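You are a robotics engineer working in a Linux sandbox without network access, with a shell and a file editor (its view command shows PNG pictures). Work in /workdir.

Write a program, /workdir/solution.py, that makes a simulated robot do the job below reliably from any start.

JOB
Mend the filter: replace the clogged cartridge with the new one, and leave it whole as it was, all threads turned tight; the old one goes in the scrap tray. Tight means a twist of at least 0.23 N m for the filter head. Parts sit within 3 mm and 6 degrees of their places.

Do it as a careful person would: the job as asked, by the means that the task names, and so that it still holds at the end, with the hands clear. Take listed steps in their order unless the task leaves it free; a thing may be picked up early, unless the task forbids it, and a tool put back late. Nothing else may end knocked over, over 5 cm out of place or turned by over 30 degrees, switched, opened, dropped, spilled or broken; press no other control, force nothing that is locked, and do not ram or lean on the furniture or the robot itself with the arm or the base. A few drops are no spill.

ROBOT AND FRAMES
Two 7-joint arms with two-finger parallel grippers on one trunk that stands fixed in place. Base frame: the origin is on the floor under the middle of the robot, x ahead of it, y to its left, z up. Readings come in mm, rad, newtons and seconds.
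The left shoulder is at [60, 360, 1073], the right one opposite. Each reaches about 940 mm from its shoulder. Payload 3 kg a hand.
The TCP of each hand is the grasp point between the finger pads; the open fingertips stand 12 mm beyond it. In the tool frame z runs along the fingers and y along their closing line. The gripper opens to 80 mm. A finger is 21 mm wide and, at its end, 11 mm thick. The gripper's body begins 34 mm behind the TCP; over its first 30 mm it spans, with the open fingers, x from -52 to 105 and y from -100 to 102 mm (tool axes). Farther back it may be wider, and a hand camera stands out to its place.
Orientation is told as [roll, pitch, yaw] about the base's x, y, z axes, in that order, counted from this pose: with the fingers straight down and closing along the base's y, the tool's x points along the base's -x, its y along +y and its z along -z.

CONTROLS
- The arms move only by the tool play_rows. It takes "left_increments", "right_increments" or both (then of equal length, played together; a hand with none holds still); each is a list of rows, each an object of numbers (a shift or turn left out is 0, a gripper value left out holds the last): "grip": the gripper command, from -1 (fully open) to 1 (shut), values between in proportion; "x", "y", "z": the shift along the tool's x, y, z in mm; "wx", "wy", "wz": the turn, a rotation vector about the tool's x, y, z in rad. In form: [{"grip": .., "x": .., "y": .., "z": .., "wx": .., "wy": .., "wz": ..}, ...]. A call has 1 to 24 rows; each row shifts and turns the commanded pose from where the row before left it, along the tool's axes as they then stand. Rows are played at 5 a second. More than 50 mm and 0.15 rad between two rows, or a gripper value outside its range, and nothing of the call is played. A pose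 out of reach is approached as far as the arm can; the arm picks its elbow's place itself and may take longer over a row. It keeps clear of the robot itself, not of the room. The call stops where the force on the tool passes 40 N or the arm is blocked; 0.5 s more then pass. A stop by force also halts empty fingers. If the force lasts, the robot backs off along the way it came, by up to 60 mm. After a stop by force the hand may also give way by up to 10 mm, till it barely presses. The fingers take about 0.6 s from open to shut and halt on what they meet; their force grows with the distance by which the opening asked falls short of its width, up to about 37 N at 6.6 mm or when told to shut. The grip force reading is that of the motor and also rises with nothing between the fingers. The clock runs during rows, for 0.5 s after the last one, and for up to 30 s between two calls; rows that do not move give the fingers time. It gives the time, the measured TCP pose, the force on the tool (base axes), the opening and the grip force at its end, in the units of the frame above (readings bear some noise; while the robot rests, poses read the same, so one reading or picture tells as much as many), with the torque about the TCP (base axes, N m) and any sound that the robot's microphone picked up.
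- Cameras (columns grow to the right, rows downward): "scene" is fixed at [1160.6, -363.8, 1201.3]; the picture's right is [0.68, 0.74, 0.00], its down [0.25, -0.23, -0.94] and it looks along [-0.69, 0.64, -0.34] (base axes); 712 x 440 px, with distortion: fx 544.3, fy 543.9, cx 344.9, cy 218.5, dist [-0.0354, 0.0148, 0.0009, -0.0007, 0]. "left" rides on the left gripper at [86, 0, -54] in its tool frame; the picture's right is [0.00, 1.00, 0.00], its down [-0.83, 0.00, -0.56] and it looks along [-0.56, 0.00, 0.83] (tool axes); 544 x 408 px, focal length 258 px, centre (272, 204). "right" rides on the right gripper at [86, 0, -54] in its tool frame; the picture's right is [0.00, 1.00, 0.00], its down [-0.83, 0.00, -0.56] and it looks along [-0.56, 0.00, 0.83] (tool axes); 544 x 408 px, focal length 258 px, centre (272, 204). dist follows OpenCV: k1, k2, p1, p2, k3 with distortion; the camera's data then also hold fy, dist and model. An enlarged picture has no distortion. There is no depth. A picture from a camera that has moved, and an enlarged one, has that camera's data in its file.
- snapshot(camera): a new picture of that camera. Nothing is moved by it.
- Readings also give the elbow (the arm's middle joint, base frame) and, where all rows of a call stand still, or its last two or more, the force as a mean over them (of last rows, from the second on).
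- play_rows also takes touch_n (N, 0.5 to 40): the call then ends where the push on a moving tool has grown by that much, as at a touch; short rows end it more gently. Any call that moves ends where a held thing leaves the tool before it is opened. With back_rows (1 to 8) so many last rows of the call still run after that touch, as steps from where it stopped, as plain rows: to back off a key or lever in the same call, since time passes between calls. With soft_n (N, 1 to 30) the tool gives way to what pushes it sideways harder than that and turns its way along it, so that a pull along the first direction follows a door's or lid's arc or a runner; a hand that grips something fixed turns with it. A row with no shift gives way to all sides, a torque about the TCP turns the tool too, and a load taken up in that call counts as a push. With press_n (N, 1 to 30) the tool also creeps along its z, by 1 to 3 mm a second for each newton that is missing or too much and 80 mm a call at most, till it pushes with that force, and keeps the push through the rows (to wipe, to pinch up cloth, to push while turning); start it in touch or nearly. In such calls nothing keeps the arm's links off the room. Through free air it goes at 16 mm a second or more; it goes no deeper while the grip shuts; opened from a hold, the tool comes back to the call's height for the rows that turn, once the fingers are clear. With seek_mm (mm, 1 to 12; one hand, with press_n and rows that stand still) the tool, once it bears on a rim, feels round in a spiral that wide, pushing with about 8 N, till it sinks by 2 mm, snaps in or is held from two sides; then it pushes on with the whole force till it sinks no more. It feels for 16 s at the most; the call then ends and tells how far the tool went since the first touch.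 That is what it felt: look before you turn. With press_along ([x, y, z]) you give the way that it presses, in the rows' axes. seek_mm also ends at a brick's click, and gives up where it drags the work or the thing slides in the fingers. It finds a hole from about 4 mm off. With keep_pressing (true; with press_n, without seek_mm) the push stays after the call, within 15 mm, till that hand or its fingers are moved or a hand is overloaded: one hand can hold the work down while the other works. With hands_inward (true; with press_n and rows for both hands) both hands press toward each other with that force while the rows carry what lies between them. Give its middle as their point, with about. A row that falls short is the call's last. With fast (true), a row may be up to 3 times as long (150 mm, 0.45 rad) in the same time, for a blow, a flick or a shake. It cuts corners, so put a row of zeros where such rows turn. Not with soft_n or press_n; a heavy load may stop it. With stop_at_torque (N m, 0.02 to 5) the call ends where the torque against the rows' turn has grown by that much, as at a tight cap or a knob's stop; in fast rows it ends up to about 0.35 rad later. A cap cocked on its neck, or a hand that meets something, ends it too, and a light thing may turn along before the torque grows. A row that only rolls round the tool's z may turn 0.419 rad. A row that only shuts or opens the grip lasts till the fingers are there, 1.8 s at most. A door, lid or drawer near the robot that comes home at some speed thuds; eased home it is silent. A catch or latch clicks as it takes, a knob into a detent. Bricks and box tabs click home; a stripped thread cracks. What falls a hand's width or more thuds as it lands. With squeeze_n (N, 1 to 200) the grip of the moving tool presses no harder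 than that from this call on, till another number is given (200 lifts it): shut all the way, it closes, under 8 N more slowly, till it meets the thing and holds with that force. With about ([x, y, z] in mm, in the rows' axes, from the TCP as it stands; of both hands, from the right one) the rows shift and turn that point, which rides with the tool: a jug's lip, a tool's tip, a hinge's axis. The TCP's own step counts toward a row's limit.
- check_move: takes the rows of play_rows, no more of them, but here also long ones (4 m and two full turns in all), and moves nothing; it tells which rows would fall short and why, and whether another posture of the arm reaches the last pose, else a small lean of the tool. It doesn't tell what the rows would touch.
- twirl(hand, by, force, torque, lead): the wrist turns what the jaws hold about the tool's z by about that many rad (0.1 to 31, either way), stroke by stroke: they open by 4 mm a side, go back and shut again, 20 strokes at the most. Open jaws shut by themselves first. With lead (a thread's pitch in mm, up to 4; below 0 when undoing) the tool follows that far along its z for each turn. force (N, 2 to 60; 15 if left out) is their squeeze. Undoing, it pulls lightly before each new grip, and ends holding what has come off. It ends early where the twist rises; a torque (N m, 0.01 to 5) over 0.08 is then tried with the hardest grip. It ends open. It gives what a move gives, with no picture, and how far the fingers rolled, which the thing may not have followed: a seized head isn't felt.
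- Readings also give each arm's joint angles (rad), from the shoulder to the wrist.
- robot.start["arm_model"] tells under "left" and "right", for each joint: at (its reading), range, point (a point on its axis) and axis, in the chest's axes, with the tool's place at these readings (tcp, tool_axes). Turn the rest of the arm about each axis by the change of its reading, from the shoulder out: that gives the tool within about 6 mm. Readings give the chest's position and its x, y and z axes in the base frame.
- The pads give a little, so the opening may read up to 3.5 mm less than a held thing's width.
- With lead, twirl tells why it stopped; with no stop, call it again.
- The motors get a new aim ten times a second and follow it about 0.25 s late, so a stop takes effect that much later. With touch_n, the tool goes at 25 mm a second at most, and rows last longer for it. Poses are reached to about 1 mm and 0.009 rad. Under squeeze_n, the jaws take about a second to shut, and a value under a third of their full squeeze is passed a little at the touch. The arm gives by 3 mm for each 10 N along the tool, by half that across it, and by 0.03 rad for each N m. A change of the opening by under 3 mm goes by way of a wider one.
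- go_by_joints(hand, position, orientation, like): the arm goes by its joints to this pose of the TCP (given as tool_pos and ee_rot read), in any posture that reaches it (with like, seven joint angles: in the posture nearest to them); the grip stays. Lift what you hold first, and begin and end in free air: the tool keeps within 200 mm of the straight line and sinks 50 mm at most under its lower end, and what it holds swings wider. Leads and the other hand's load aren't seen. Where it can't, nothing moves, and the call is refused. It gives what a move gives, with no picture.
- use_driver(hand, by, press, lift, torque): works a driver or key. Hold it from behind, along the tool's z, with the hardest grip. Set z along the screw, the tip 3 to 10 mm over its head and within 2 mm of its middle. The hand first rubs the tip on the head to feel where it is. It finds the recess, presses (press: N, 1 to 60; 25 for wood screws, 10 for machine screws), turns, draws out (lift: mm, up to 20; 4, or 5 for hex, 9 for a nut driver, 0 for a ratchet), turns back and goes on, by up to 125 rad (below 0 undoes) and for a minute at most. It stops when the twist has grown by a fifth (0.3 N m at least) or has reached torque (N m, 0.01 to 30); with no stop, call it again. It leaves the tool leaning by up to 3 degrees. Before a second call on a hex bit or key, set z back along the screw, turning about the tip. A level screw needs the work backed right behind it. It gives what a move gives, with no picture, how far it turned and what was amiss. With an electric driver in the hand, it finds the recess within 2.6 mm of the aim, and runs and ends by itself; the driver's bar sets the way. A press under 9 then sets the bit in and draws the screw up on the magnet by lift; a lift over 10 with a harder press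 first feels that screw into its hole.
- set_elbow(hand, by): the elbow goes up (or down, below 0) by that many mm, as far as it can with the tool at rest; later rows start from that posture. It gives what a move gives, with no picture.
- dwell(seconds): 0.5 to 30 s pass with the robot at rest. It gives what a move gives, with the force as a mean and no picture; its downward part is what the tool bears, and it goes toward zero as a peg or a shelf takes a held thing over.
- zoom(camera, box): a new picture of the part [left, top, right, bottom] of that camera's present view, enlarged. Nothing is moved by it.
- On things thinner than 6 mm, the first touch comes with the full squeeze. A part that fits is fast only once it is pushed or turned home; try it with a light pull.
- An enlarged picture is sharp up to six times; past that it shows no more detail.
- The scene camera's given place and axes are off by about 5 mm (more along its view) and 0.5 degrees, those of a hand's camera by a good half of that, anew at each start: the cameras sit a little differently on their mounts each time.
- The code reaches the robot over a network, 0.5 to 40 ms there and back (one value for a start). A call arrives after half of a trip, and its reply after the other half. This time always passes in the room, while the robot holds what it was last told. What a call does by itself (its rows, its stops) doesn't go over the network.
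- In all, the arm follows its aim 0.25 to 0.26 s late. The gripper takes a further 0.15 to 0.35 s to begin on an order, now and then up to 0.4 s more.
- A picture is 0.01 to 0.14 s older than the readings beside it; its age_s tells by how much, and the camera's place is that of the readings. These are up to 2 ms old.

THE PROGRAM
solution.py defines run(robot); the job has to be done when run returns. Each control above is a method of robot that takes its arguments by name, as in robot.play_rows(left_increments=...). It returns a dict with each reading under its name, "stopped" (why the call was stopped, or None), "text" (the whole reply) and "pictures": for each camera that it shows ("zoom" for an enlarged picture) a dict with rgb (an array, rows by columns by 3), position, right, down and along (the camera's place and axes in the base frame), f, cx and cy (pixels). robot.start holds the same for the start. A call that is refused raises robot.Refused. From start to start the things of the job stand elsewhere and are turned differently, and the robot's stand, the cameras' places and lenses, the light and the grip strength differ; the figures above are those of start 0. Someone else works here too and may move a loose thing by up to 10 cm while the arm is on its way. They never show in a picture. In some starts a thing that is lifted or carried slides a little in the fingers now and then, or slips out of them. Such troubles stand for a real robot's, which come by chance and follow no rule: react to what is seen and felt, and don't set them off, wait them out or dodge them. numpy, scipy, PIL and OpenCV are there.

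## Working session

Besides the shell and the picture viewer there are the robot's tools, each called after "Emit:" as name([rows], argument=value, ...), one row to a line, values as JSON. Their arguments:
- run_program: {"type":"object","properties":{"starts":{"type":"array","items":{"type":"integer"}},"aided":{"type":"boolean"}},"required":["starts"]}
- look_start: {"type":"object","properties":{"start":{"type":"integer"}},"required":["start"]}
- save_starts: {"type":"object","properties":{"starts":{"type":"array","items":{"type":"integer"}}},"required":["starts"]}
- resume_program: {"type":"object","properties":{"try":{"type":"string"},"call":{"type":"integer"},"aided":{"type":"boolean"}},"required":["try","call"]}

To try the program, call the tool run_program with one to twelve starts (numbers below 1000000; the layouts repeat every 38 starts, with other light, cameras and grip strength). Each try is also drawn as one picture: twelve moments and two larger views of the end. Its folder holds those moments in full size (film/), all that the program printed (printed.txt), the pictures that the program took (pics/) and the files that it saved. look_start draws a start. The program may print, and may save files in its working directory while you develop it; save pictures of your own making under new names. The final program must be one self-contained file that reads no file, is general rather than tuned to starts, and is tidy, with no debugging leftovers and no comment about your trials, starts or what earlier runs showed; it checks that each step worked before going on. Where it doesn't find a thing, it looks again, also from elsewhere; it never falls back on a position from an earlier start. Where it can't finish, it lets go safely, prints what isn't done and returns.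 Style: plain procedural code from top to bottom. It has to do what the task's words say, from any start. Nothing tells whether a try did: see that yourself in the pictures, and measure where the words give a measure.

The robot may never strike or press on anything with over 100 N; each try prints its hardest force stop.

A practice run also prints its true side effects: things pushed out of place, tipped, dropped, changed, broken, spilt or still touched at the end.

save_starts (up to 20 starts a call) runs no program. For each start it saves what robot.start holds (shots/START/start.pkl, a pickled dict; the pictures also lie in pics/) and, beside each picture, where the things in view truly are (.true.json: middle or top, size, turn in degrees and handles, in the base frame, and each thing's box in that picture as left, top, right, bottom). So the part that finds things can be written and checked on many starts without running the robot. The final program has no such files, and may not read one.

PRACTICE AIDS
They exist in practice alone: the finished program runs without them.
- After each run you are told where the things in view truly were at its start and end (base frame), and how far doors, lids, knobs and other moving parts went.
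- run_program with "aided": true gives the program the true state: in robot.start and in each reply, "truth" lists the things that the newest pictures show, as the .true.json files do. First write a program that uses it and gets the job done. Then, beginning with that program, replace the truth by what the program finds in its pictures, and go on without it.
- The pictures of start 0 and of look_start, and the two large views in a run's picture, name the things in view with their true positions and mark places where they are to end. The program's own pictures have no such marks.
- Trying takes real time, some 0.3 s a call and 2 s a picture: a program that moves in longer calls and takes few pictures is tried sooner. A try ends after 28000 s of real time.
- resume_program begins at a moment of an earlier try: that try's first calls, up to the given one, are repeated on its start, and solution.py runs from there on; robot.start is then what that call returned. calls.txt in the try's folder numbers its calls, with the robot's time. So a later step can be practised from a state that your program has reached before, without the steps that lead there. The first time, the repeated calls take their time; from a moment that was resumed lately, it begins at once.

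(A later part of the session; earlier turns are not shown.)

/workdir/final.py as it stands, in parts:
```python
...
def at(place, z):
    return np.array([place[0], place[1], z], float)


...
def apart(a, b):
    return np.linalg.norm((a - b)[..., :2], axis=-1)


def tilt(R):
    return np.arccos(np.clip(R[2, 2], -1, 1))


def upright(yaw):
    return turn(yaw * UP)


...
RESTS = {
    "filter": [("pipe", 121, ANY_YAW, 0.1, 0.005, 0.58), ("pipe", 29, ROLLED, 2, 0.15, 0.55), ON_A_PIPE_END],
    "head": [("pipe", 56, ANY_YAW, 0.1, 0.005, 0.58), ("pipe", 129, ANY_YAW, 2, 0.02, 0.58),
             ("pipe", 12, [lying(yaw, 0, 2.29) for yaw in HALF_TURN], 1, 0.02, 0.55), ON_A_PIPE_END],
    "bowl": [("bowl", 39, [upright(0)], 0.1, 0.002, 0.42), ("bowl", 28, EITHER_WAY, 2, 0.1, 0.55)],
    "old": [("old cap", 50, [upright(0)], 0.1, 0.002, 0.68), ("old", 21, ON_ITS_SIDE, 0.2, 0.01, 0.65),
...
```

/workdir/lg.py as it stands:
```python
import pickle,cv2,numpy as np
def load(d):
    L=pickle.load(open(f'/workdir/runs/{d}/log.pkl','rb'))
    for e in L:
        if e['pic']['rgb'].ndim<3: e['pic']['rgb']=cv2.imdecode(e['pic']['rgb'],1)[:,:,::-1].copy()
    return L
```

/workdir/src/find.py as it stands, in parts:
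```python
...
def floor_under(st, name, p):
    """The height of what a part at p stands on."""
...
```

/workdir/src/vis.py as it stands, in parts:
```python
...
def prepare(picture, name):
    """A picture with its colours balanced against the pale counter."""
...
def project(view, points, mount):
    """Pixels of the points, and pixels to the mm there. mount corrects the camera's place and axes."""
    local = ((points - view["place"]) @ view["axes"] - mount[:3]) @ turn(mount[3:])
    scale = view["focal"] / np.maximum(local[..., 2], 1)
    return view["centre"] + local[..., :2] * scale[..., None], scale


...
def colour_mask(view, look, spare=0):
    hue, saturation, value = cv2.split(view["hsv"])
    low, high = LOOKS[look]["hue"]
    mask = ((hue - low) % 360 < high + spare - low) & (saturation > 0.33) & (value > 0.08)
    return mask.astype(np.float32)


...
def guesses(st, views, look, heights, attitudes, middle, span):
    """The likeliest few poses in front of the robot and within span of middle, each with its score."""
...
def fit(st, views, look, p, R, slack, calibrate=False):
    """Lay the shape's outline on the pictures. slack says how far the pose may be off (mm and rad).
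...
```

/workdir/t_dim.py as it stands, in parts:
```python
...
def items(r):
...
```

Emit:
run_program(starts=[199,200,201,202,203,204,205,206,207,208,209,210], aided=true)

```text
start 199: the program ran to its end; ended at 983 s after 485 calls; force stops 0; side effects: none; picture: runs/046_start199/film.png
truly, at the start (base frame, mm): filter bowl middle [755.0, 152.0, 819.0], turned -156.0 degrees; new cartridge middle [903.0, 124.0, 830.0], turned -109.0 degrees; filter head middle [755.0, 152.0, 879.0], turned -156.0 degrees; tray top [760.0, -115.0, 784.0], turned 0.0 degrees; scrap tray middle [760.0, -115.0, 792.0], turned 0.0 degrees; lid middle [980.0, 350.0, 828.0], turned -90.0 degrees
truly, at the end (base frame, mm): filter bowl middle [756.0, 152.0, 819.0], turned -155.0 degrees; filter head middle [756.0, 152.0, 879.0], turned -155.0 degrees; clogged cartridge middle [759.0, -115.0, 834.0], turned -157.0 degrees; tray top [760.0, -115.0, 784.0], turned 0.0 degrees
truly, parts that move: right upper drawer slides from 0 (shut) to 410 (open) mm: 0 at the start, 0 to 0 on the way, 0 at the end; counter cupboard door turns from 0 (shut) to 105 (open) degrees: 0 at the start, 0 to 0 on the way, 0 at the end

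start 200: the program ran to its end; ended at 779 s after 407 calls; force stops 0; side effects: none; picture: runs/046_start200/film.png
truly, at the start (base frame, mm): filter bowl middle [725.0, 3.0, 819.0], turned -137.0 degrees; new cartridge middle [867.0, 11.0, 830.0], turned 103.0 degrees; filter head middle [725.0, 3.0, 879.0], turned -137.0 degrees; tray top [760.0, -215.0, 784.0], turned 0.0 degrees; scrap tray middle [760.0, -215.0, 792.0], turned 0.0 degrees
truly, at the end (base frame, mm): filter bowl middle [724.0, 4.0, 819.0], turned -135.0 degrees; new cartridge middle [723.0, 4.0, 835.0], turned 103.0 degrees; filter head middle [724.0, 4.0, 879.0], turned -136.0 degrees; clogged cartridge middle [758.0, -216.0, 834.0], turned -145.0 degrees; tray top [760.0, -215.0, 784.0], turned 0.0 degrees
truly, parts that move: right upper drawer slides from 0 (shut) to 410 (open) mm: 0 at the start, 0 to 0 on the way, 0 at the end; counter cupboard door turns from 0 (shut) to 105 (open) degrees: 0 at the start, 0 to 0 on the way, 0 at the end
Trouble: a part slipped out of the fingers
Trouble: a part slipped out of the fingers

start 201: the program ran to its end; ended at 704 s after 361 calls; force stops 0; side effects: none; picture: runs/046_start201/film.png
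truly, at the start (base frame, mm): filter bowl middle [844.0, 235.0, 819.0], turned -53.0 degrees; new cartridge middle [907.0, 47.0, 830.0], turned 56.0 degrees; filter head middle [844.0, 235.0, 879.0], turned -53.0 degrees; tray top [759.0, 67.0, 784.0], turned -178.0 degrees; scrap tray middle [759.0, 67.0, 792.0], turned -178.0 degrees
truly, at the end (base frame, mm): filter bowl middle [845.0, 234.0, 819.0], turned -52.0 degrees; filter head middle [845.0, 234.0, 879.0], turned -53.0 degrees; clogged cartridge middle [756.0, 65.0, 834.0], turned -45.0 degrees; tray top [759.0, 67.0, 784.0], turned -178.0 degrees
truly, parts that move: right upper drawer slides from 0 (shut) to 410 (open) mm: 0 at the start, 0 to 0 on the way, 0 at the end; counter cupboard door turns from 0 (shut) to 105 (open) degrees: 0 at the start, 0 to 0 on the way, 0 at the end

start 202: the program ran to its end; ended at 683 s after 353 calls; force stops 0; side effects: none; picture: runs/046_start202/film.png
truly, at the start (base frame, mm): filter bowl middle [609.0, 274.0, 819.0], turned -93.0 degrees; new cartridge middle [742.0, 325.0, 830.0], turned 116.0 degrees; filter head middle [609.0, 274.0, 879.0], turned -93.0 degrees; tray top [744.0, 139.0, 784.0], turned 63.0 degrees; scrap tray middle [744.0, 139.0, 792.0], turned 63.0 degrees
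truly, at the end (base frame, mm): filter bowl middle [609.0, 274.0, 819.0], turned -94.0 degrees; filter head middle [609.0, 274.0, 879.0], turned -93.0 degrees; clogged cartridge middle [741.0, 139.0, 834.0], turned -90.0 degrees; tray top [744.0, 139.0, 784.0], turned 63.0 degrees
truly, parts that move: right upper drawer slides from 0 (shut) to 410 (open) mm: 0 at the start, 0 to 0 on the way, 0 at the end; counter cupboard door turns from 0 (shut) to 105 (open) degrees: 0 at the start, 0 to 0 on the way, 0 at the end

start 203: the program ran to its end; ended at 697 s after 363 calls; force stops 0; side effects: none; picture: runs/046_start203/film.png
truly, at the start (base frame, mm): filter bowl middle [692.0, -81.0, 819.0], turned -116.0 degrees; new cartridge middle [715.0, 98.0, 830.0], turned -40.0 degrees; filter head middle [692.0, -81.0, 879.0], turned -116.0 degrees; tray top [832.0, -115.0, 784.0], turned 126.0 degrees
truly, at the end (base frame, mm): filter bowl middle [692.0, -80.0, 819.0], turned -115.0 degrees; new cartridge middle [692.0, -80.0, 835.0], turned -38.0 degrees; filter head middle [692.0, -80.0, 879.0], turned -116.0 degrees; clogged cartridge middle [832.0, -115.0, 834.0], turned -111.0 degrees; tray top [832.0, -115.0, 784.0], turned 126.0 degrees
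truly, parts that move: counter cupboard door turns from 0 (shut) to 105 (open) degrees: 0 at the start, 0 to 0 on the way, 0 at the end; right upper drawer slides from 0 (shut) to 410 (open) mm: 0 at the start, 0 to 0 on the way, 0 at the end

start 204: the program ran to its end; ended at 665 s after 341 calls; force stops 0; side effects: none; picture: runs/046_start204/film.png
truly, at the start (base frame, mm): filter bowl middle [715.0, 68.0, 819.0], turned -101.0 degrees; new cartridge middle [808.0, 58.0, 830.0], turned 13.0 degrees; filter head middle [715.0, 68.0, 879.0], turned -101.0 degrees; tray top [710.0, -65.0, 784.0], turned 0.0 degrees; scrap tray middle [710.0, -65.0, 792.0], turned 0.0 degrees
truly, at the end (base frame, mm): filter bowl middle [714.0, 68.0, 819.0], turned -101.0 degrees; filter head middle [714.0, 68.0, 879.0], turned -101.0 degrees; clogged cartridge middle [708.0, -64.0, 834.0], turned -111.0 degrees; tray top [710.0, -65.0, 784.0], turned 0.0 degrees
truly, parts that move: counter cupboard door turns from 0 (shut) to 105 (open) degrees: 0 at the start, 0 to 0 on the way, 0 at the end; right upper drawer slides from 0 (shut) to 410 (open) mm: 0 at the start, 0 to 0 on the way, 0 at the end

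start 205: the program ran to its end; ended at 765 s after 409 calls; force stops 0; side effects: none; picture: runs/046_start205/film.png
truly, at the start (base frame, mm): filter bowl middle [668.0, 30.0, 819.0], turned -25.0 degrees; new cartridge middle [772.0, -46.0, 830.0], turned -42.0 degrees; filter head middle [668.0, 30.0, 879.0], turned -25.0 degrees; tray top [710.0, -165.0, 784.0], turned 0.0 degrees; scrap tray middle [710.0, -165.0, 792.0], turned 0.0 degrees; lid middle [930.0, 300.0, 828.0], turned -90.0 degrees
truly, at the end (base frame, mm): filter bowl middle [670.0, 30.0, 819.0], turned -25.0 degrees; new cartridge middle [670.0, 29.0, 835.0], turned -37.0 degrees; filter head middle [670.0, 30.0, 879.0], turned -25.0 degrees; clogged cartridge middle [712.0, -162.0, 834.0], turned -32.0 degrees; tray top [710.0, -165.0, 784.0], turned 0.0 degrees
truly, parts that move: counter cupboard door turns from 0 (shut) to 105 (open) degrees: 0 at the start, 0 to 0 on the way, 0 at the end; right upper drawer slides from 0 (shut) to 410 (open) mm: 0 at the start, 0 to 0 on the way, 0 at the end
Trouble: a part slipped out of the fingers
Trouble: a part slipped out of the fingers

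start 206: the program ran to its end; ended at 733 s after 406 calls; force stops 0; side effects: none; picture: runs/046_start206/film.png
truly, at the start (base frame, mm): filter bowl middle [641.0, 243.0, 819.0], turned -57.0 degrees; new cartridge middle [728.0, 307.0, 830.0], turned 141.0 degrees; filter head middle [641.0, 243.0, 879.0], turned -57.0 degrees; tray top [722.0, 105.0, 784.0], turned -101.0 degrees; scrap tray middle [722.0, 105.0, 792.0], turned -101.0 degrees
truly, at the end (base frame, mm): filter bowl middle [640.0, 244.0, 819.0], turned -58.0 degrees; new cartridge middle [641.0, 244.0, 835.0], turned 140.0 degrees; filter head middle [640.0, 244.0, 879.0], turned -57.0 degrees; clogged cartridge middle [720.0, 105.0, 834.0], turned -67.0 degrees; tray top [722.0, 105.0, 784.0], turned -101.0 degrees
truly, parts that move: right upper drawer slides from 0 (shut) to 410 (open) mm: 0 at the start, 0 to 0 on the way, 0 at the end; counter cupboard door turns from 0 (shut) to 105 (open) degrees: 0 at the start, 0 to 0 on the way, 0 at the end
Trouble: a part slipped out of the fingers

start 207: the program ran to its end; ended at 783 s after 412 calls; force stops 0; side effects: none; picture: runs/046_start207/film.png
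truly, at the start (base frame, mm): filter bowl middle [636.0, 136.0, 819.0], turned -112.0 degrees; new cartridge middle [767.0, 183.0, 830.0], turned 35.0 degrees; filter head middle [636.0, 136.0, 879.0], turned -112.0 degrees; tray top [660.0, -65.0, 784.0], turned 0.0 degrees; scrap tray middle [660.0, -65.0, 792.0], turned 0.0 degrees
truly, at the end (base frame, mm): filter bowl middle [637.0, 137.0, 819.0], turned -115.0 degrees; new cartridge middle [637.0, 136.0, 835.0], turned 30.0 degrees; filter head middle [637.0, 137.0, 879.0], turned -112.0 degrees; clogged cartridge middle [659.0, -64.0, 834.0], turned -121.0 degrees; tray top [660.0, -65.0, 784.0], turned 0.0 degrees
truly, parts that move: counter cupboard door turns from 0 (shut) to 105 (open) degrees: 0 at the start, 0 to 0 on the way, 0 at the end; right upper drawer slides from 0 (shut) to 410 (open) mm: 0 at the start, 0 to 0 on the way, 0 at the end
Trouble: a part slipped out of the fingers
Trouble: a part slipped out of the fingers

start 208: the program ran to its end; ended at 1065 s after 549 calls; force stops 0; side effects: none; picture: runs/046_start208/film.png
truly, at the start (base frame, mm): filter bowl middle [740.0, 115.0, 819.0], turned -90.0 degrees; new cartridge middle [662.0, 16.0, 830.0], turned -96.0 degrees; filter head middle [740.0, 115.0, 879.0], turned -90.0 degrees; tray top [710.0, -165.0, 784.0], turned 0.0 degrees; scrap tray middle [710.0, -165.0, 792.0], turned 0.0 degrees
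truly, at the end (base frame, mm): filter bowl middle [739.0, 115.0, 819.0], turned -88.0 degrees; new cartridge middle [738.0, 115.0, 835.0], turned -99.0 degrees; filter head middle [739.0, 115.0, 879.0], turned -90.0 degrees; clogged cartridge middle [711.0, -167.0, 805.0], turned -89.0 degrees; tray top [710.0, -165.0, 784.0], turned 0.0 degrees
truly, parts that move: right upper drawer slides from 0 (shut) to 410 (open) mm: 0 at the start, 0 to 0 on the way, 0 at the end; counter cupboard door turns from 0 (shut) to 105 (open) degrees: 0 at the start, 0 to 0 on the way, 0 at the end
Trouble: a part slipped out of the fingers

start 209: the program ran to its end; ended at 965 s after 458 calls; force stops 0; side effects: none; picture: runs/046_start209/film.png
truly, at the start (base frame, mm): filter bowl middle [750.0, 257.0, 819.0], turned -72.0 degrees; new cartridge middle [663.0, 303.0, 830.0], turned 3.0 degrees; filter head middle [750.0, 257.0, 879.0], turned -72.0 degrees; tray top [710.0, -15.0, 784.0], turned 0.0 degrees; scrap tray middle [710.0, -15.0, 792.0], turned 0.0 degrees; lid middle [930.0, 450.0, 828.0], turned -90.0 degrees
truly, at the end (base frame, mm): filter bowl middle [750.0, 258.0, 819.0], turned 109.0 degrees; filter head middle [750.0, 258.0, 879.0], turned 108.0 degrees; clogged cartridge middle [708.0, -16.0, 834.0], turned -68.0 degrees; tray top [710.0, -15.0, 784.0], turned 0.0 degrees
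truly, parts that move: right upper drawer slides from 0 (shut) to 410 (open) mm: 0 at the start, 0 to 0 on the way, 0 at the end; counter cupboard door turns from 0 (shut) to 105 (open) degrees: 0 at the start, 0 to 0 on the way, 0 at the end
Trouble: a part slipped out of the fingers
Trouble: a part slipped out of the fingers

start 210: the program ran to its end; ended at 696 s after 343 calls; force stops 0; side effects: none; picture: runs/046_start210/film.png
truly, at the start (base frame, mm): filter bowl middle [789.0, 53.0, 819.0], turned -71.0 degrees; new cartridge middle [743.0, 198.0, 830.0], turned 39.0 degrees; filter head middle [789.0, 53.0, 879.0], turned -71.0 degrees; tray top [652.0, 1.0, 784.0], turned -167.0 degrees; scrap tray middle [652.0, 1.0, 792.0], turned -167.0 degrees; lid middle [880.0, 400.0, 828.0], turned -90.0 degrees; body butter jar middle [880.0, 400.0, 805.0], turned -90.0 degrees; hairbrush middle [960.0, 279.0, 800.0], turned 172.0 degrees
truly, at the end (base frame, mm): filter bowl middle [790.0, 54.0, 819.0], turned -69.0 degrees; filter head middle [790.0, 54.0, 879.0], turned -71.0 degrees; clogged cartridge middle [652.0, 1.0, 834.0], turned -22.0 degrees; tray top [652.0, 1.0, 784.0], turned -167.0 degrees
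truly, parts that move: right upper drawer slides from 0 (shut) to 410 (open) mm: 0 at the start, 0 to 0 on the way, 0 at the end; counter cupboard door turns from 0 (shut) to 105 (open) degrees: 0 at the start, 0 to 0 on the way, 0 at the end
```

```bash
cd /workdir && for s in 199 208 209; do echo == $s; grep -v "locate.*err.*tilt 0/0 \[[0-9.]*\] *$\|front_edge\|route\|release\|seek\|STOP" runs/046_start$s/out.txt | cut -c1-190; done
```

```text
== 199
   0.0  survey 
   0.0   first_sight counter 772.5 tray [ 766.7 -100.   785. ] err [ 6.7 15.  -7. ] dyaw 0.0 tilt 0/0 <<<< | filter [744.7 155.9 893.5] err [-10.3   3.9  -7.5] dyaw -24.0 tilt 0/0 <<<< | new
  41.3   calibrate left counter 779.7 mount [ 0.3 -0.1 -2.8] [-0.  -0.1 -0.1] [755.2 150.9 900.7] err [ 0.1 -1.1 -0.3] dyaw 1.2 tilt 0/0 [0.8, 0.8] [7s]
  57.2  survey bare 2771 ends (np.float64(-297.46935204933993), np.float64(638.9083610039086)) scene [-0.1 -0.1 -3.6] 
  57.2  shift filter at_the_edge
  74.4   seize filter l [755.1 150.7 903.5] yaw 0.42 lean 0.00 w 23.9 dz 0.5 
  78.6   slide #11 filter [681.1  39.7 917.3] err [-1.  -1.3  0.3] dyaw 0.1 tilt 0/0 True True [-1.   0.1  0.5] [-0.2 -0.1 -0. ] 
 104.9  calibrate right counter 779.7 mount [-1.8  2.3 -1.7] [-0.  -0.1 -0. ] [684.6  40.9 900.7] err [ 0.5 -0.1 -0.3] dyaw 1.0 tilt 0/0 [0.81, 0.81] [6s]
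 104.9  clamp filter
 149.8  clamp r [679.8  41.3 823.9] yaw -0.00 lean 1.43 w 54.5 elbows 465 
 149.8  undo_thread 
 261.9  undo_thread l [684.2  41.6 929.8] yaw 0.32 lean 0.00 w 23.6 turned 175 
 278.9  slide #20 head [754.2 120.2 852.5] err [0.  0.1 0.5] dyaw -0.4 tilt 0/1 True True [-1.2  0.9 -0.5] [-0.1 -0.1  0.1] 
 286.4  shift old in_the_tray
 320.8   seize old r [684.2  40.9 873.5] yaw 0.40 lean 0.01 w 40.8 dz -0.2 
 331.6   slide #25 old [ 757.7 -114.   880.2] err [-0.3 -0.  -0.8] tilt 0/0 True True [-0.1  0.2  0.3] [-0.5  2.7  0.3] 
 341.4  shift new in_the_bowl
 363.5   seize new l [903.3 124.  868.7] yaw -0.39 lean 0.51 w 40.7 dz 0.0 
 375.4   slide #30 new [683.2  41.8 933.3] err [-0.8 -0.2 -0.7] tilt 0/0 True True [ 0.3 -0.1  0.1] [ 0.   1.2 -0. ] 
 375.4   locate #[30] bowl [682.   40.8 818.7] err [-3.  -0.2 -0.3] tilt 0/0 [0.37, 0.37] 
 389.4  shift head on_the_bowl
 410.9   seize head l [755.2 118.7 838.2] yaw -2.73 lean 0.00 w 24.1 dz 0.2 
 418.3   slide #35 head [679.7  40.3 955.7] err [-0.4  0.2 -0.3] dyaw -0.1 tilt 0/1 True True [-0.2 -0.2 -0.1] [ 0.  -0.6  0.2] 
 418.3   locate #[35] bowl [683.7  39.4 818.7] err [ 0.7 -0.6 -0.3] tilt 0/0 [0.38, 0.41] 
 429.4  clamp head
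 447.7   locate #[37] head [683.9  38.8 909.4] err [-0.4 -1.3  0.4] dyaw 0.3 tilt 1/0 [0.9] 
 468.5  clamp r [680.5  38.9 824.2] yaw -0.01 lean 1.43 w 54.6 elbows 463 
 468.5  tighten_thread turned -4.4 z 908.6
 548.0   twist -1.60 False T 0.11 turned -98.4 z 905.5 
 553.2   nip_up False T 0.03 turned -104.1 
 618.8   twist -1.55 True T -0.24 turned 13.1 z 901.6 
 638.4   nip_up True T 0.65 turned -6.9 
 638.4  tighten_thread True elbows 457 torque 0.65 z 901.4 turned -6.9 
 638.4  undo_thread 
 751.2  undo_thread l [683.6  38.4 928.7] yaw 0.32 lean 0.00 w 23.6 turned 175 
 760.1  tighten_thread turned -3.6 z 908.8
 902.3   twist -1.55 True T -0.18 turned 14.8 z 901.3 
 919.3   nip_up True T 0.41 turned -3.0 
 919.3  tighten_thread True elbows 443 torque 0.41 z 901.1 turned -3.0 
 929.8  shift filter back_home
 953.4   seize filter l [683.8  37.  903.7] yaw 0.36 lean 0.00 w 24.1 dz 0.7 
 957.5   slide #43 filter [754.  150.9 918. ] err [-0.9 -1.  -0. ] dyaw -0.3 tilt 0/1 True True [ 0.5 -0.1 -0.1] [ 0.4  0.2 -0.1] 
 964.7  look_over 
 982.7  END cpu 48 pics 48 bowl [756.0, 152.0, 819.0] y-155.0 t0 | new [756.0, 151.0, 835.0] y-108.0 t0 | head [756.0, 152.0, 879.0] y-155.0 t0 | tray [760.0, -115.0, 792.0] y0.0 t0 | old [7
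== 208
   0.0  survey 
   0.0   first_sight counter 772.5 tray [ 716.7 -166.7  785. ] err [ 6.7 -1.7 -7. ] dyaw 0.0 tilt 0/0 <<<< | filter [734.  123.7 893.5] err [-6.   8.7 -7.5] dyaw -90.0 tilt 0/0 <<<< | new [6
  40.8   calibrate left counter 779.9 mount [-1.6  1.5 -8.5] [-0.2 -0.2 -0. ] [739.8 115.  900.9] err [-0.2 -0.  -0.1] dyaw -0.9 tilt 0/0 [0.83, 0.82] [7s]
  55.6  survey bare 2876 ends (np.float64(-356.2574828569624), np.float64(639.0063825753886)) scene [ -2.2  -0.7 -11.8] 
  55.6  shift filter at_the_edge
  70.8   seize filter l [739.5 114.7 903.6] yaw -1.58 lean 0.00 w 23.8 dz 0.4 
  74.5   slide #11 filter [629.6 120.6 918.4] err [-0.4 -0.4 -0.6] dyaw -0.6 tilt 0/0 True True [-0.1  0.1 -0.4] [-0.1 -0.1  0.1] 
  97.7  calibrate right counter 779.9 mount [ 1.5 -0.3  5.2] [-0.1 -0.  -0.1] [628.7 118.9 900.9] err [-0.3 -0.1 -0.1] dyaw 0.4 tilt 0/0 [0.77, 0.78] [6s]
  97.7  clamp filter
 144.5  clamp l [625.8 118.9 823.8] yaw 0.01 lean 1.44 w 54.3 elbows 393 
 144.5  undo_thread 
 265.0  undo_thread r [628.4 118.5 930.4] yaw 3.05 lean 0.01 w 23.7 turned 84 
 281.6  slide #20 head [762.2 -41.  851.3] err [0.1 0.  0.3] dyaw -0.0 tilt 0/1 True True [-0.9  0.1  0.8] [-0.   0.8 -0.1] 
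 289.2  shift old in_the_tray
 322.9   seize old r [629.6 117.  874.2] yaw 0.39 lean 0.00 w 41.3 dz 0.3 
 333.0   !! shift Slip('a part slipped out of the fingers')
 333.0  AT r [698.1 106.9 906.3] yaw 0.39 lean 0.00 w 0.1 #25 bowl [630.0, 117.0, 819.0] y-90.0 t0 | new [662.0, 16.0, 830.0] y-96.0 t0 | head [764.0, -40.0, 814.0] y-67.0 t0 | tray [710.0, 
 333.0  let_go 
 337.7  look_over 
 351.2   locate #[31] old NOT FOUND [0.0] 
 354.6   locate #[31, 32] old [662.7 180.2 800.8] err [-2.3  1.2 -0.2] tilt 90/90 [0.0, 0.04, 0.03, 0.93, 0.93, 0.93, 0.93, 0.93, 0.63, 0.98, 0.98, 0.98, 0.98, 0.97, 0.6] [3s]
 354.6  shift old in_the_tray
 364.0   locate #[33] old [663.8 178.2 800.8] err [-1.2 -0.8 -0.2] tilt 90/90 [1.0] 
 377.3   seize old l [645.8 212.2 805.1] yaw -1.09 lean 0.26 w 40.6 dz 0.4 
 395.2   slide #36 old [ 707.8 -165.9  845.4] err [-2.2  0.1  0.4] tilt 85/86 True True [3.  0.  2.7] [ 1.5  4.5 -0.1] SLID
 407.9   locate #[37] old [ 709.6 -167.4  806.3] err [-1.4 -0.4  1.3] tilt 89/90 [0.93] 
 407.9  shift new in_the_bowl
 426.7   seize new l [660.4  16.7 867.6] yaw -0.39 lean 0.00 w 40.7 dz -1.3 
 433.9   slide #41 new [628.7 117.3 933.3] err [-0.3  0.3 -0.7] tilt 0/0 True True [0.2 0.1 0.1] [-0.3  1.   0.1] 
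 451.1  shift head on_the_bowl
 462.9   locate #[43] head [698.8 -15.2 835.9] err [-1.2 -0.2 -0.1] dyaw 0.5 tilt 0/0 [0.0, 0.74, 0.74, 0.74, 0.38, 0.44, 0.4] 
 483.6   seize head r [699.8 -15.2 838.5] yaw 2.03 lean 0.01 w 23.8 dz 0.3 
 492.6   slide #48 head [627.1 117.1 955.5] err [0.  0.2 0.5] dyaw 0.2 tilt 0/0 True True [-0.3  0.3  0.3] [-0.2  0.4 -0.2] 
 503.4  clamp head
 542.7  clamp l [626.3 115.2 824.1] yaw 0.00 lean 1.43 w 54.3 elbows 384 
 542.7  tighten_thread turned -3.0 z 908.6
 690.0   twist -1.60 True T -0.16 turned 15.2 z 901.4 
 710.3   nip_up True T 0.53 turned -5.4 
 710.3  tighten_thread True elbows 362 torque 0.53 z 901.8 turned -5.4 
 710.3  undo_thread 
 829.7  undo_thread r [629.  117.  928.1] yaw 3.05 lean 0.00 w 23.8 turned 84 
 835.5  tighten_thread turned -3.4 z 908.8
 983.1   twist -1.60 True T -0.23 turned 15.3 z 901.3 
1003.0   nip_up True T 0.57 turned -5.3 
1003.0  tighten_thread True elbows 361 torque 0.57 z 901.5 turned -5.3 
1013.1  shift filter back_home
1035.8   seize filter l [628.8 115.4 903.5] yaw -1.63 lean 0.01 w 23.8 dz 0.3 
1039.5   slide #56 filter [738.8 115.7 917.3] err [-0.3 -0.3  0.3] dyaw -0.5 tilt 0/0 True True [ 0.1  0.2 -0.1] [ 0.1 -0.2  0.2] 
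1048.1  look_over 
1055.8   locate #[59] old [ 711.  -168.   807.1] err [ 0.  -1.   2.1] tilt 91/90 [1.0] 
1065.4  END cpu 62 pics 61 bowl [739.0, 115.0, 819.0] y-88.0 t0 | new [738.0, 115.0, 835.0] y-99.0 t0 | head [739.0, 115.0, 879.0] y-90.0 t0 | tray [710.0, -165.0, 792.0] y0.0 t0 | old [711.
== 209
   0.0  survey 
   0.0   first_sight counter 767.5 tray [716.7   0.  780. ] err [  6.7  15.  -12. ] dyaw 0.0 tilt 0/0 <<<< | filter [766.  284.9 888.5] err [ 16.   27.9 -12.5] dyaw 72.0 tilt 0/0 <<<< | new 
  42.3   calibrate left counter 779.7 mount [ 0.7  1.1 -9. ] [-0.2  0.  -0. ] [749.3 257.2 900.7] err [-0.7  0.2 -0.3] dyaw 0.4 tilt 0/0 [0.87, 0.88] [6s]
  59.0  survey bare 2375 ends (np.float64(-202.1260119810038), np.float64(638.8456321122821)) scene [-2.3  0.  -7.4] 
  59.0  shift filter at_the_edge
  74.2   seize filter l [750.2 257.7 903.5] yaw -1.25 lean 0.00 w 23.7 dz 0.5 
  79.3   slide #11 filter [629.6 130.5 917.3] err [-0.4  0.5  0.3] dyaw 0.4 tilt 0/0 True True [ 0.1 -0.3 -0.2] [-0.  -0.1  0. ] 
 102.3  calibrate right counter 779.7 mount [-0.4 -3.5 -3.4] [0.2 0.  0. ] [630.1 129.4 900.7] err [-0.9  0.4 -0.3] dyaw -0.4 tilt 0/0 [0.76, 0.76] [5s]
 102.3  clamp filter
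 153.1  clamp l [626.3 128.6 824. ] yaw 0.00 lean 1.43 w 54.6 elbows 385 
 153.1  undo_thread 
 271.3  undo_thread r [629.9 128.2 928.2] yaw 3.06 lean 0.01 w 24.0 turned 66 
 289.5  slide #20 head [ 642.1 -131.1  853.4] err [ 0.1 -0.1 -0.6] dyaw 0.1 tilt 0/1 True True [ 0.2 -0.  -0. ] [-0.1  0.8 -0. ] 
 297.5  shift old in_the_tray
 329.5   seize old r [630.  129.3 873.5] yaw 0.39 lean 0.00 w 41.0 dz -0.2 
 341.0   slide #25 old [707.6 -13.9 878.7] err [-0.4 -0.9 -0.3] tilt 0/0 True True [ 0.5 -0.2  0.3] [0.  2.5 0.1] 
 350.9  shift new in_the_bowl
 373.5   seize new l [662.4 302.6 868.6] yaw -0.39 lean 0.01 w 41.2 dz -0.1 
 383.3   slide #30 new [629.9 129.1 932.9] err [-1.1  0.1 -0.1] tilt 0/0 True True [ 0.7  0.  -0.3] [-0.2  1.3  0. ] 
 400.8  shift head on_the_bowl
 422.1   seize head l [ 644.3 -129.2  838.2] yaw -1.24 lean 0.00 w 23.8 dz 0.2 
 427.9   !! shift Slip('a part slipped out of the fingers')
 427.9  AT l [ 666.4 -116.1  875.7] yaw -1.24 lean 0.00 w 0.0 #35 bowl [630.0, 129.0, 819.0] y-71.0 t0 | new [630.0, 128.0, 835.0] y3.0 t0 | head [645.0, -139.0, 814.0] y-72.0 t0 | tray [710
 427.9  let_go 
 433.2  look_over 
 440.1   locate #[37] head NOT FOUND [0.05] 
 443.7   locate #[37, 38] head NOT FOUND [0.1, 0.55, 0.55, 0.55, 0.55, 0.36, 0.3, 0.11, 0.1, 0.11, 0.12, 0.09, 0.08, 0.39, 0.38, 0.39, 0.13, 0.14, 0.17, 0.23, 0.23, 0.25] [5s]
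 473.9   locate #[39] head NOT FOUND [0.0] 
 477.4   locate #[39, 40] head NOT FOUND [0.0, 0.41, 0.33, 0.4, 0.39, 0.44, 0.38, 0.21, 0.25, 0.2, 0.15, 0.1, 0.25, 0.35, 0.26, 0.4, 0.36, 0.38, 0.37, 0.25, 0.21, 0.31] [16s]
 513.8   locate #[41] head NOT FOUND [0.0] 
 517.3   locate #[41, 42] head NOT FOUND [0.0, 0.53, 0.54, 0.34, 0.3, 0.44, 0.34, 0.29, 0.25, 0.29, 0.27, 0.24, 0.14, 0.53, 0.71, 0.63, 0.62, 0.71, 0.61, 0.24, 0.46, 0.19] [16s]
 549.5   locate #[43] head NOT FOUND [0.0] 
 556.3   locate #[43, 44] head [ 643.8 -142.2  835.7] err [-1.2 -3.2 -0.3] dyaw 1.4 tilt 0/0 [0.0, 0.58, 0.58, 0.16, 0.37, 0.24, 0.23, 0.13, 0.12, 0.08, 0.12, 0.08, 0.11, 0.29, 0.29, 0.13, 0
 580.5  shift head on_the_bowl
 599.3   seize head r [ 643.  -140.4  838.1] yaw 1.90 lean 0.00 w 23.7 dz 0.1 
 614.6   slide #52 head [626.9 128.3 955.1] err [-1.1 -0.8  1.1] dyaw 0.3 tilt 0/3 True True [-0.4 -0.   1.5] [-0.3  0.1  0.3] 
 614.6   locate #[52] bowl [629.8 126.7 818.7] err [-0.2 -2.3 -0.3] tilt 0/0 [0.41, 0.41] 
 625.5  clamp head
 659.4  clamp l [627.5 127.6 823.9] yaw 0.00 lean 1.43 w 54.5 elbows 381 
 659.4  tighten_thread turned -2.1 z 909.1
 805.2   twist -1.60 True T -0.10 turned 18.0 z 901.3 
 824.0   nip_up True T 0.39 turned -1.3 
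 824.0  tighten_thread True elbows 360 torque 0.39 z 901.1 turned -1.3 
 834.0  shift filter back_home
 857.3   seize filter l [632.4 127.7 903.4] yaw -1.23 lean 0.00 w 23.9 dz 0.4 
 861.0   !! shift Slip('a part slipped out of the fingers')
 861.0  AT l [694.4 182.8 925.4] yaw -1.24 lean 0.01 w 0.1 #60 bowl [715.0, 169.0, 820.0] y-51.0 t101 | new [631.0, 127.0, 835.0] y3.0 t0 | head [757.0, 210.0, 809.0] y-51.0 t101 | tray [710
 861.0  let_go 
 866.0  look_over 
 880.1   locate #[64] filter NOT FOUND [0.0] 
 883.6   locate #[64, 65] filter [770.2 212.7 808.3] err [-0.3 -0.9 -1.6] dyaw -1.1 tilt 90/89 [0.0, 0.15, 0.12, 0.13, 0.11, 0.15, 0.15, 0.6, 0.6, 0.6, 0.51, 0.51, 0.41, 0.62, 0.06, 0.06] [4
 883.6  shift filter out_of_the_way
 894.6   locate #[66] filter [771.6 214.2 813.3] err [1.6 0.1 3.2] dyaw 1.2 tilt 90/89 [0.93] 
 905.8   seize filter l [747.8 188.3 817.7] yaw -2.32 lean 0.25 w 57.7 dz 0.2 
 910.4   slide #69 filter [773.  209.3 919.7] err [-4.8 -3.5  3.7] dyaw 3.1 tilt 5/2 <<<< True True [ 1.5  0.6 -1.5] [ 4.  -2.6  3. ] SLID
 918.8  shift filter back_home
 935.4   seize filter l [784.5 216.  903.6] yaw 3.13 lean 0.00 w 23.7 dz 0.6 
 940.3   slide #74 filter [749.8 257.9 917.3] err [-0.2 -0.1  0.3] dyaw 0.3 tilt 0/0 True True [-0.1 -0.4  0.3] [ 0.1 -0.2  0.2] 
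 947.9  look_over 
 965.4  END cpu 164 pics 79 bowl [750.0, 258.0, 819.0] y109.0 t0 | new [631.0, 127.0, 835.0] y3.0 t0 | head [750.0, 258.0, 879.0] y108.0 t0 | tray [710.0, -15.0, 792.0] y0.0 t0 | old [708.0,
```

```bash
cd /workdir && cat > t_crop.py <<'E'
import sys, numpy as np, cv2
from PIL import Image
import lg, final as F
L=lg.load(sys.argv[1]); look=sys.argv[2]; c=np.array(eval(sys.argv[3]),float); cols=[]
for n in map(int,sys.argv[4:]):
    e=L[n]; v=F.prepare(e['pic'],e['camera']); m=F.colour_mask(v,look)
    px,s=F.project(v,c,e['mount'][e['camera']]); h=int(55*s); x,y=px.round().astype(int)
    def crop(a): return cv2.resize(cv2.copyMakeBorder(a,400,400,400,400,0)[y+400-h:y+400+h,x+400-h:x+400+h],(300,300),interpolation=cv2.INTER_CUBIC)
    cols.append(np.vstack([crop(e['pic']['rgb']),crop(np.repeat((m*255).astype(np.uint8)[...,None],3,2))]))
Image.fromarray(np.hstack(cols)).save('v/a.png')
E
python3 t_crop.py 046_start209 pipe "[645,-139,836]" 37 38 39 40 43 44; cat > t_nip.py <<'E'
import re,sys
for d in sys.argv[1:]:
    seq=[]
    for l in open(f'runs/{d}/verbose.txt'):
        if "{'wz': 0.03}" in l:
            m=re.findall(r'\| ([lr]) \[([^\]]*)\] (\S+) F\[([^\]]*)\] M\[([^\]]*)\]',l); hand=l.split()[1][0]
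            t=[x for x in m if x[0]==hand][0]; h=[x for x in m if x[0]!=hand][0]
            seq.append(f"{(eval(t[4])[2]-eval(h[4])[2])/2:.2f}")
        elif seq: print(d,' '.join(seq)); seq=[]
E
python3 t_nip.py 046_start199 046_start208 046_start209 046_start201 046_start202 046_start203 046_start204
```

```text
046_start199 0.07 0.06 0.00 0.03
046_start199 0.14 0.24 0.15 0.18 0.20 0.20 0.29 0.31 0.20 0.29 0.40 0.30 0.24 0.27 0.65
046_start199 0.11 0.27 0.28 0.33 0.24 0.21 0.28 0.30 0.28 0.34 0.32 0.38 0.41
046_start208 0.07 0.17 0.20 0.18 0.24 0.27 0.33 0.11 0.25 0.36 0.30 0.32 0.21 0.34 0.53
046_start208 -0.01 0.12 0.23 0.04 0.23 0.32 0.22 0.33 0.24 0.34 0.20 0.13 0.32 0.22 0.57
046_start209 0.19 0.16 0.25 0.20 0.23 0.29 0.21 0.29 0.30 0.40 0.40 0.35 0.36 0.39
046_start201 0.20 0.21 0.21 0.27 0.20 0.30 0.32 0.30 0.39 0.31 0.36 0.39
046_start202 0.08 0.04 0.17 0.12 0.15 0.15 0.30 0.21 0.23 0.36 0.38 0.42
046_start203 0.14 0.24 0.15 0.27 0.15 0.14 0.16 0.18 0.26 0.25 0.41 0.27 0.25 0.32 0.48
046_start204 0.11 0.28 0.20 0.31 0.34 0.33 0.34 0.39 0.38 0.43 0.39
```

View /workdir/v/a.png

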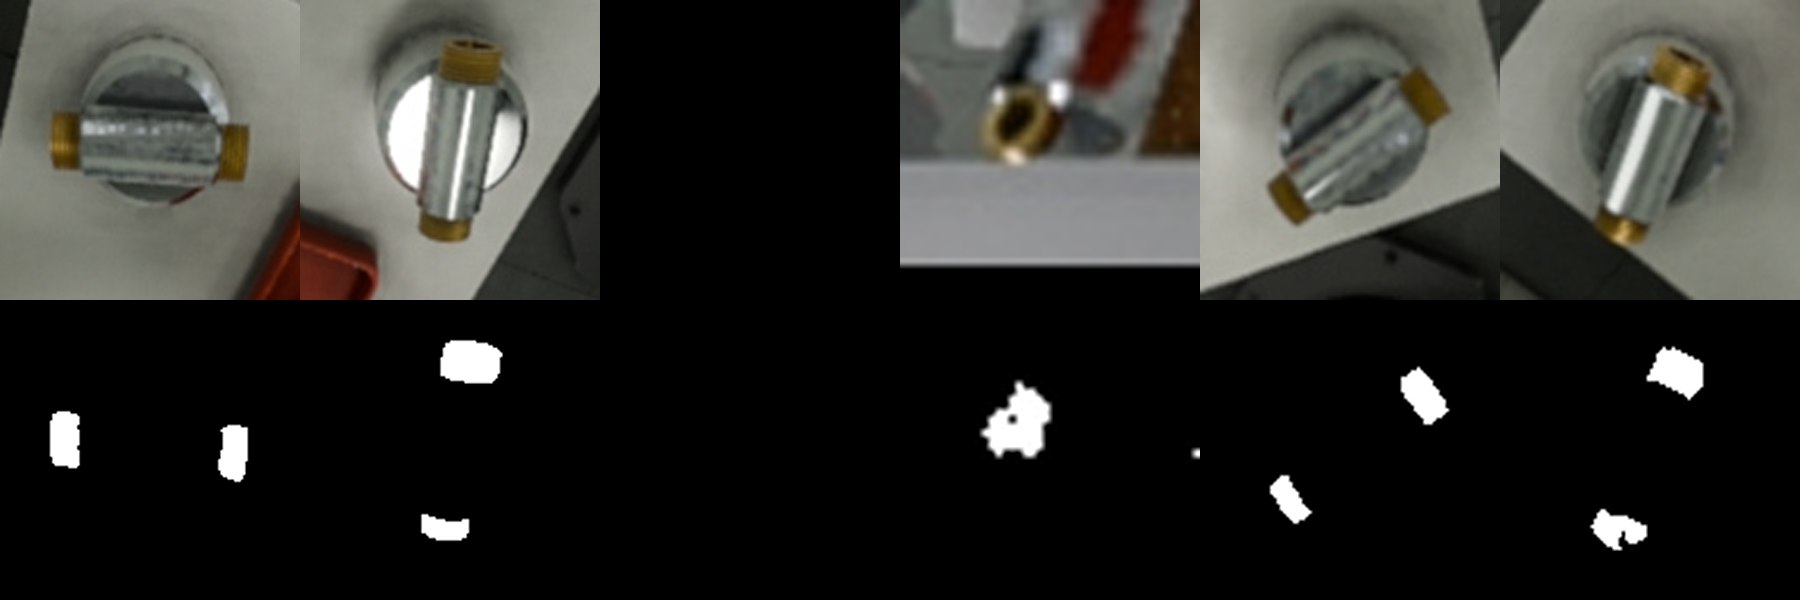

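```bash
cd /workdir && cat > x.py <<'E'
import lg, final as F, numpy as np
np.set_printoptions(precision=2,suppress=True)
L=lg.load('046_start209')
def V(n): return F.prepare(L[n]['pic'],L[n]['camera'])
for ns in ([37,38],[43,44]):
    e=L[ns[-1]]; st=dict(things=dict(e['things']),mount=e['mount'],counter=e['counter'],edge=e['edge'],bare=None,missed=[])
    vs=[V(n) for n in ns]; p=np.array([645,-139,835.7]); R=F.upright(np.radians(-72))
    print(ns,e['camera'],F.fit(st,vs,'pipe',p,R,[10,10,.1,.005,.005,.2])[::2])
    for n,v in zip(ns,vs): print('   ',n,F.fit(st,[v],'pipe',p,R,[10,10,.1,.005,.005,.2])[::2], L[n]['pic']['age_s'] if 'age_s' in L[n]['pic'] else None)
E
python3 x.py; grep -h "locate #\[[0-9]*, " runs/0[34]*/out.txt | grep -v NOT | awk '{print $5}' | sort | uniq -c; cat > t_pair.py <<'E'
import re,glob,numpy as np
out={}
for f in sorted(glob.glob('runs/0[34]*/out.txt')):
    if int(f[5:8])<36: continue
    for l in open(f):
        m=re.search(r'locate #\[(\d+), (\d+)\] (\w+) (NOT FOUND|.*?tilt (\d+)/(\d+)).*\[([0-9., ]+)\]',l)
        if m:
            sh=eval('['+m[7]+']'); out.setdefault((m[3],'lost' if m[4]=='NOT FOUND' else 'up' if int(m[5])<20 else 'down'),[]).append(max(sh))
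for k in sorted(out): print(k,np.sort(out[k]).tolist())
E
python3 t_pair.py
```

```text
[37, 38] right (array([ 643.42, -139.59,  835.69]), np.float64(0.5499906646751307))
    37 (array([ 644.47, -139.2 ,  835.7 ]), np.float64(0.7019230769230769)) 0.047
    38 (array([ 643.75, -141.61,  835.69]), np.float64(0.7669902912621359)) 0.051
[43, 44] right (array([ 646.5 , -141.38,  835.69]), np.float64(0.5761689291101055))
    43 (array([ 643.8, -142.3,  835.7]), np.float64(0.6538461538461539)) 0.023
    44 (array([ 642.6 , -138.44,  835.7 ]), np.float64(0.6470588235294118)) 0.046
     27 filter
     31 head
     25 new
      2 old
     10 tray
('filter', 'down') [0.62, 0.65, 0.71]
('filter', 'lost') [0.0, 0.18, 0.25, 0.33, 0.42, 0.43, 0.43, 0.45, 0.53]
('filter', 'up') [0.6, 0.62, 0.64, 0.69, 0.75, 0.77, 0.77, 0.78, 0.8, 0.83, 0.84, 0.85, 0.86, 0.89, 0.89, 0.91, 0.92]
('head', 'lost') [0.1, 0.15, 0.16, 0.16, 0.16, 0.17, 0.17, 0.18, 0.18, 0.19, 0.19, 0.2, 0.2, 0.21, 0.21, 0.21, 0.21, 0.23, 0.23, 0.24, 0.25, 0.29, 0.3, 0.3, 0.3, 0.32, 0.34, 0.35, 0.35, 0.36, 0.38, 0.38, 0.42, 0.44, 0.44, 0.5, 0.55, 0.71]
('head', 'up') [0.58, 0.66, 0.74, 0.77, 0.82, 0.84, 0.84, 0.84, 0.84, 0.85, 0.87, 0.88, 0.9, 0.91]
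('new', 'down') [0.67]
('new', 'lost') [0.0, 0.0, 0.0, 0.0, 0.0, 0.0, 0.0, 0.0, 0.0, 0.0, 0.0, 0.0, 0.0, 0.0, 0.08, 0.08, 0.08, 0.08, 0.09, 0.09, 0.09, 0.21, 0.23, 0.24, 0.25, 0.27, 0.28, 0.29, 0.29, 0.35, 0.35, 0.35, 0.37, 0.39, 0.4, 0.4, 0.41, 0.42, 0.44, 0.45, 0.47, 0.47, 0.47, 0.49, 0.5, 0.51, 0.53, 0.53, 0.54, 0.56, 0.56, 0.57, 0.57, 0.57, 0.57, 0.58, 0.58, 0.58, 0.59, 0.59, 0.59, 0.6, 0.6, 0.6, 0.61, 0.61, 0.62, 0.63, 0.64]
('new', 'up') [0.86, 0.88, 0.94, 1.0, 1.0, 1.0, 1.0, 1.0, 1.0, 1.0, 1.0, 1.0, 1.0, 1.0, 1.0, 1.0, 1.0, 1.0, 1.0, 1.0, 1.0]
('old', 'down') [0.98]
('tray', 'lost') [0.0, 0.0, 0.0, 0.0, 0.0, 0.0, 0.0, 0.0, 0.0, 0.0, 0.0, 0.0, 0.0, 0.0, 0.0, 0.0, 0.0, 0.0, 0.0, 0.0, 0.0, 0.0, 0.0, 0.0, 0.0, 0.0, 0.0, 0.0, 0.0, 0.0, 0.0, 0.0, 0.0, 0.0, 0.0, 0.0, 0.0, 0.0, 0.0, 0.0, 0.0, 0.0, 0.0, 0.0, 0.0, 0.0, 0.03, 0.05, 0.12, 0.22]
('tray', 'up') [0.75, 0.84, 0.87]
```

```bash
cd /workdir && cat > t_pair2.py <<'E'
import re,glob,numpy as np,lg,final as F,pickle,sys
from multiprocessing import Pool
N={'filter':'filter head','head':'filter head','new':'new cartridge','old':'clogged cartridge','bowl':'filter bowl','tray':'scrap tray'}
def job(f):
    d=f[5:-8]; pairs=[(int(m[1]),int(m[2]),m[3]) for m in re.finditer(r'locate #\[(\d+), (\d+)\] (\w+) ',open(f).read()) if m[3]!='tray'][:4]
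    if not pairs: return []
    try: L=lg.load(d)
    except Exception: return []
    out=[]
    for a,b,name in pairs:
        e=L[b]; T=[t for x in L[a:b+6] for t in x['truth'] or [] if t['name']==N[name]]
        if not T: continue
        t=T[0]; c=np.array(t['centre'],float)
        st=dict(things=dict(e['things']),mount=e['mount'],counter=e['counter'],edge=e['edge'],bare=e['bare'],missed=[])
        vs=[F.prepare(L[n]['pic'],L[n]['camera']) for n in (a,b)]
        for k,(look,height,att,slack,lean,certain) in enumerate(F.RESTS[name]):
            for _,p,R in F.guesses(st,vs,look,[st['counter']+height],att,st['things'][name][0],250)[:3]:
                p=F.at(p,F.floor_under(st,name,p)+height)
                p,R,s=F.fit(st,vs,look,p,R,[10,10,slack,lean,lean,.2])
                if s<0.35: continue
                s2=[np.mean([F.fit(st,[v],look,p,R,[sl,sl,1e-3,1e-3,1e-3,1e-3])[2] for v in vs]) for sl in (0.2,1)]
                cl=st['bare'] is not None and F.apart(st['bare'],p).min()>45
                ok=np.linalg.norm(p-c)<(30 if name in('filter','head') else 12) and abs(np.degrees(F.tilt(att[0]))-min(t['tilt'],180-t['tilt'] if name in('old','new') else 999))<25
                out.append((d,a,name,k,ok,cl,round(s-certain,2),*[round(x-certain,2) for x in s2],int(F.apart(p,c))))
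    return out
fs=[f for f in sorted(glob.glob('runs/0[234]*/out.txt')) if int(f[5:8])>=28]
with Pool(2) as P: R=sum(P.map(job,fs,1),[])
pickle.dump(R,open('pair_rows.pkl','wb'))
E
time python3 t_pair2.py; python3 - <<'E'
import pickle,numpy as np
R=pickle.load(open('/workdir/pair_rows.pkl','rb'))
for name in ('head','filter','new','old','bowl'):
    best={}
    for r in R:
        if r[2]==name:
            k=(r[0],r[1],bool(r[4])); v=tuple(float(x)-0.17*bool(r[5]) for x in r[6:9])
            if k not in best or v[0]>best[k][0][0]: best[k]=(v,r)
    for ok in (True,False):
        rows=sorted([(tuple(round(x,2) for x in v),r[0],r[1],r[3],r[-1]) for k,(v,r) in best.items() if k[2]==ok],reverse=not ok)
        print(name,ok,len(rows),rows[:6])
E
```

```text
head True 32 [((-0.16, -0.16, -0.16), '034_start119', 23, 2, 24), ((-0.14, -0.15, -0.12), '034_start119', 25, 2, 24), ((-0.14, -0.15, -0.12), '034_start119', 27, 2, 21), ((-0.06, -0.07, 0.17), '046_start209', 41, 0, 0), ((-0.04, -0.08, -0.01), '032_start64', 56, 2, 21), ((-0.03, -0.03, 0.12), '046_start209', 37, 0, 1)]
head False 26 [((-0.05, -0.05, -0.05), '032_start64', 54, 2, 54), ((-0.07, -0.22, -0.19), '034_start119', 27, 3, 87), ((-0.08, -0.09, -0.07), '032_start64', 56, 2, 33), ((-0.09, -0.09, -0.09), '046_start206', 37, 0, 57), ((-0.09, -0.1, -0.12), '046_start209', 41, 2, 3), ((-0.14, -0.18, -0.17), '037_start143', 36, 3, 34)]
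filter True 20 [((0.06, 0.08, 0.16), '043_start190', 14, 0, 1), ((0.1, 0.09, 0.09), '033_start80', 14, 0, 0), ((0.1, 0.09, 0.1), '037_start156', 14, 0, 3), ((0.1, 0.09, 0.1), '040_start134', 14, 1, 22), ((0.12, 0.11, 0.11), '034_start116', 57, 1, 20), ((0.16, 0.15, 0.15), '036_start146', 47, 1, 22)]
filter False 17 [((0.05, 0.05, 0.04), '031_start59', 55, 1, 42), ((0.05, 0.04, 0.04), '044_start60', 14, 1, 345), ((-0.01, -0.05, -0.04), '037_start149', 47, 1, 33), ((-0.05, -0.05, -0.05), '046_start207', 14, 1, 94), ((-0.05, -0.05, -0.05), '046_start200', 14, 1, 114), ((-0.05, -0.05, -0.05), '037_start155', 14, 1, 93)]
new True 5 [((-0.22, -0.11, -0.15), '041_start168', 26, 0, 1), ((-0.11, -0.11, -0.11), '041_start168', 24, 0, 0), ((-0.07, -0.06, -0.09), '041_start168', 22, 0, 1), ((0.13, 0.12, 0.14), '040_start137', 38, 1, 2), ((0.32, 0.32, 0.32), '030_start49', 57, 0, 1)]
new False 15 [((0.12, -0.16, -0.15), '030_start49', 57, 2, 29), ((-0.08, -0.12, -0.1), '044_start191', 5, 2, 445), ((-0.09, -0.06, -0.08), '044_start191', 7, 2, 445), ((-0.09, -0.15, -0.13), '045_start192', 5, 2, 572), ((-0.11, -0.17, -0.19), '045_start181', 5, 2, 477), ((-0.12, -0.24, -0.25), '031_start60', 5, 2, 390)]
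old True 2 [((0.28, 0.31, 0.33), '046_start208', 31, 1, 2), ((0.32, 0.32, 0.32), '033_start110', 42, 0, 0)]
old False 0 []
bowl True 0 []
bowl False 0 []
real	4m10.938s
user	7m53.712s
sys	0m2.882s
```

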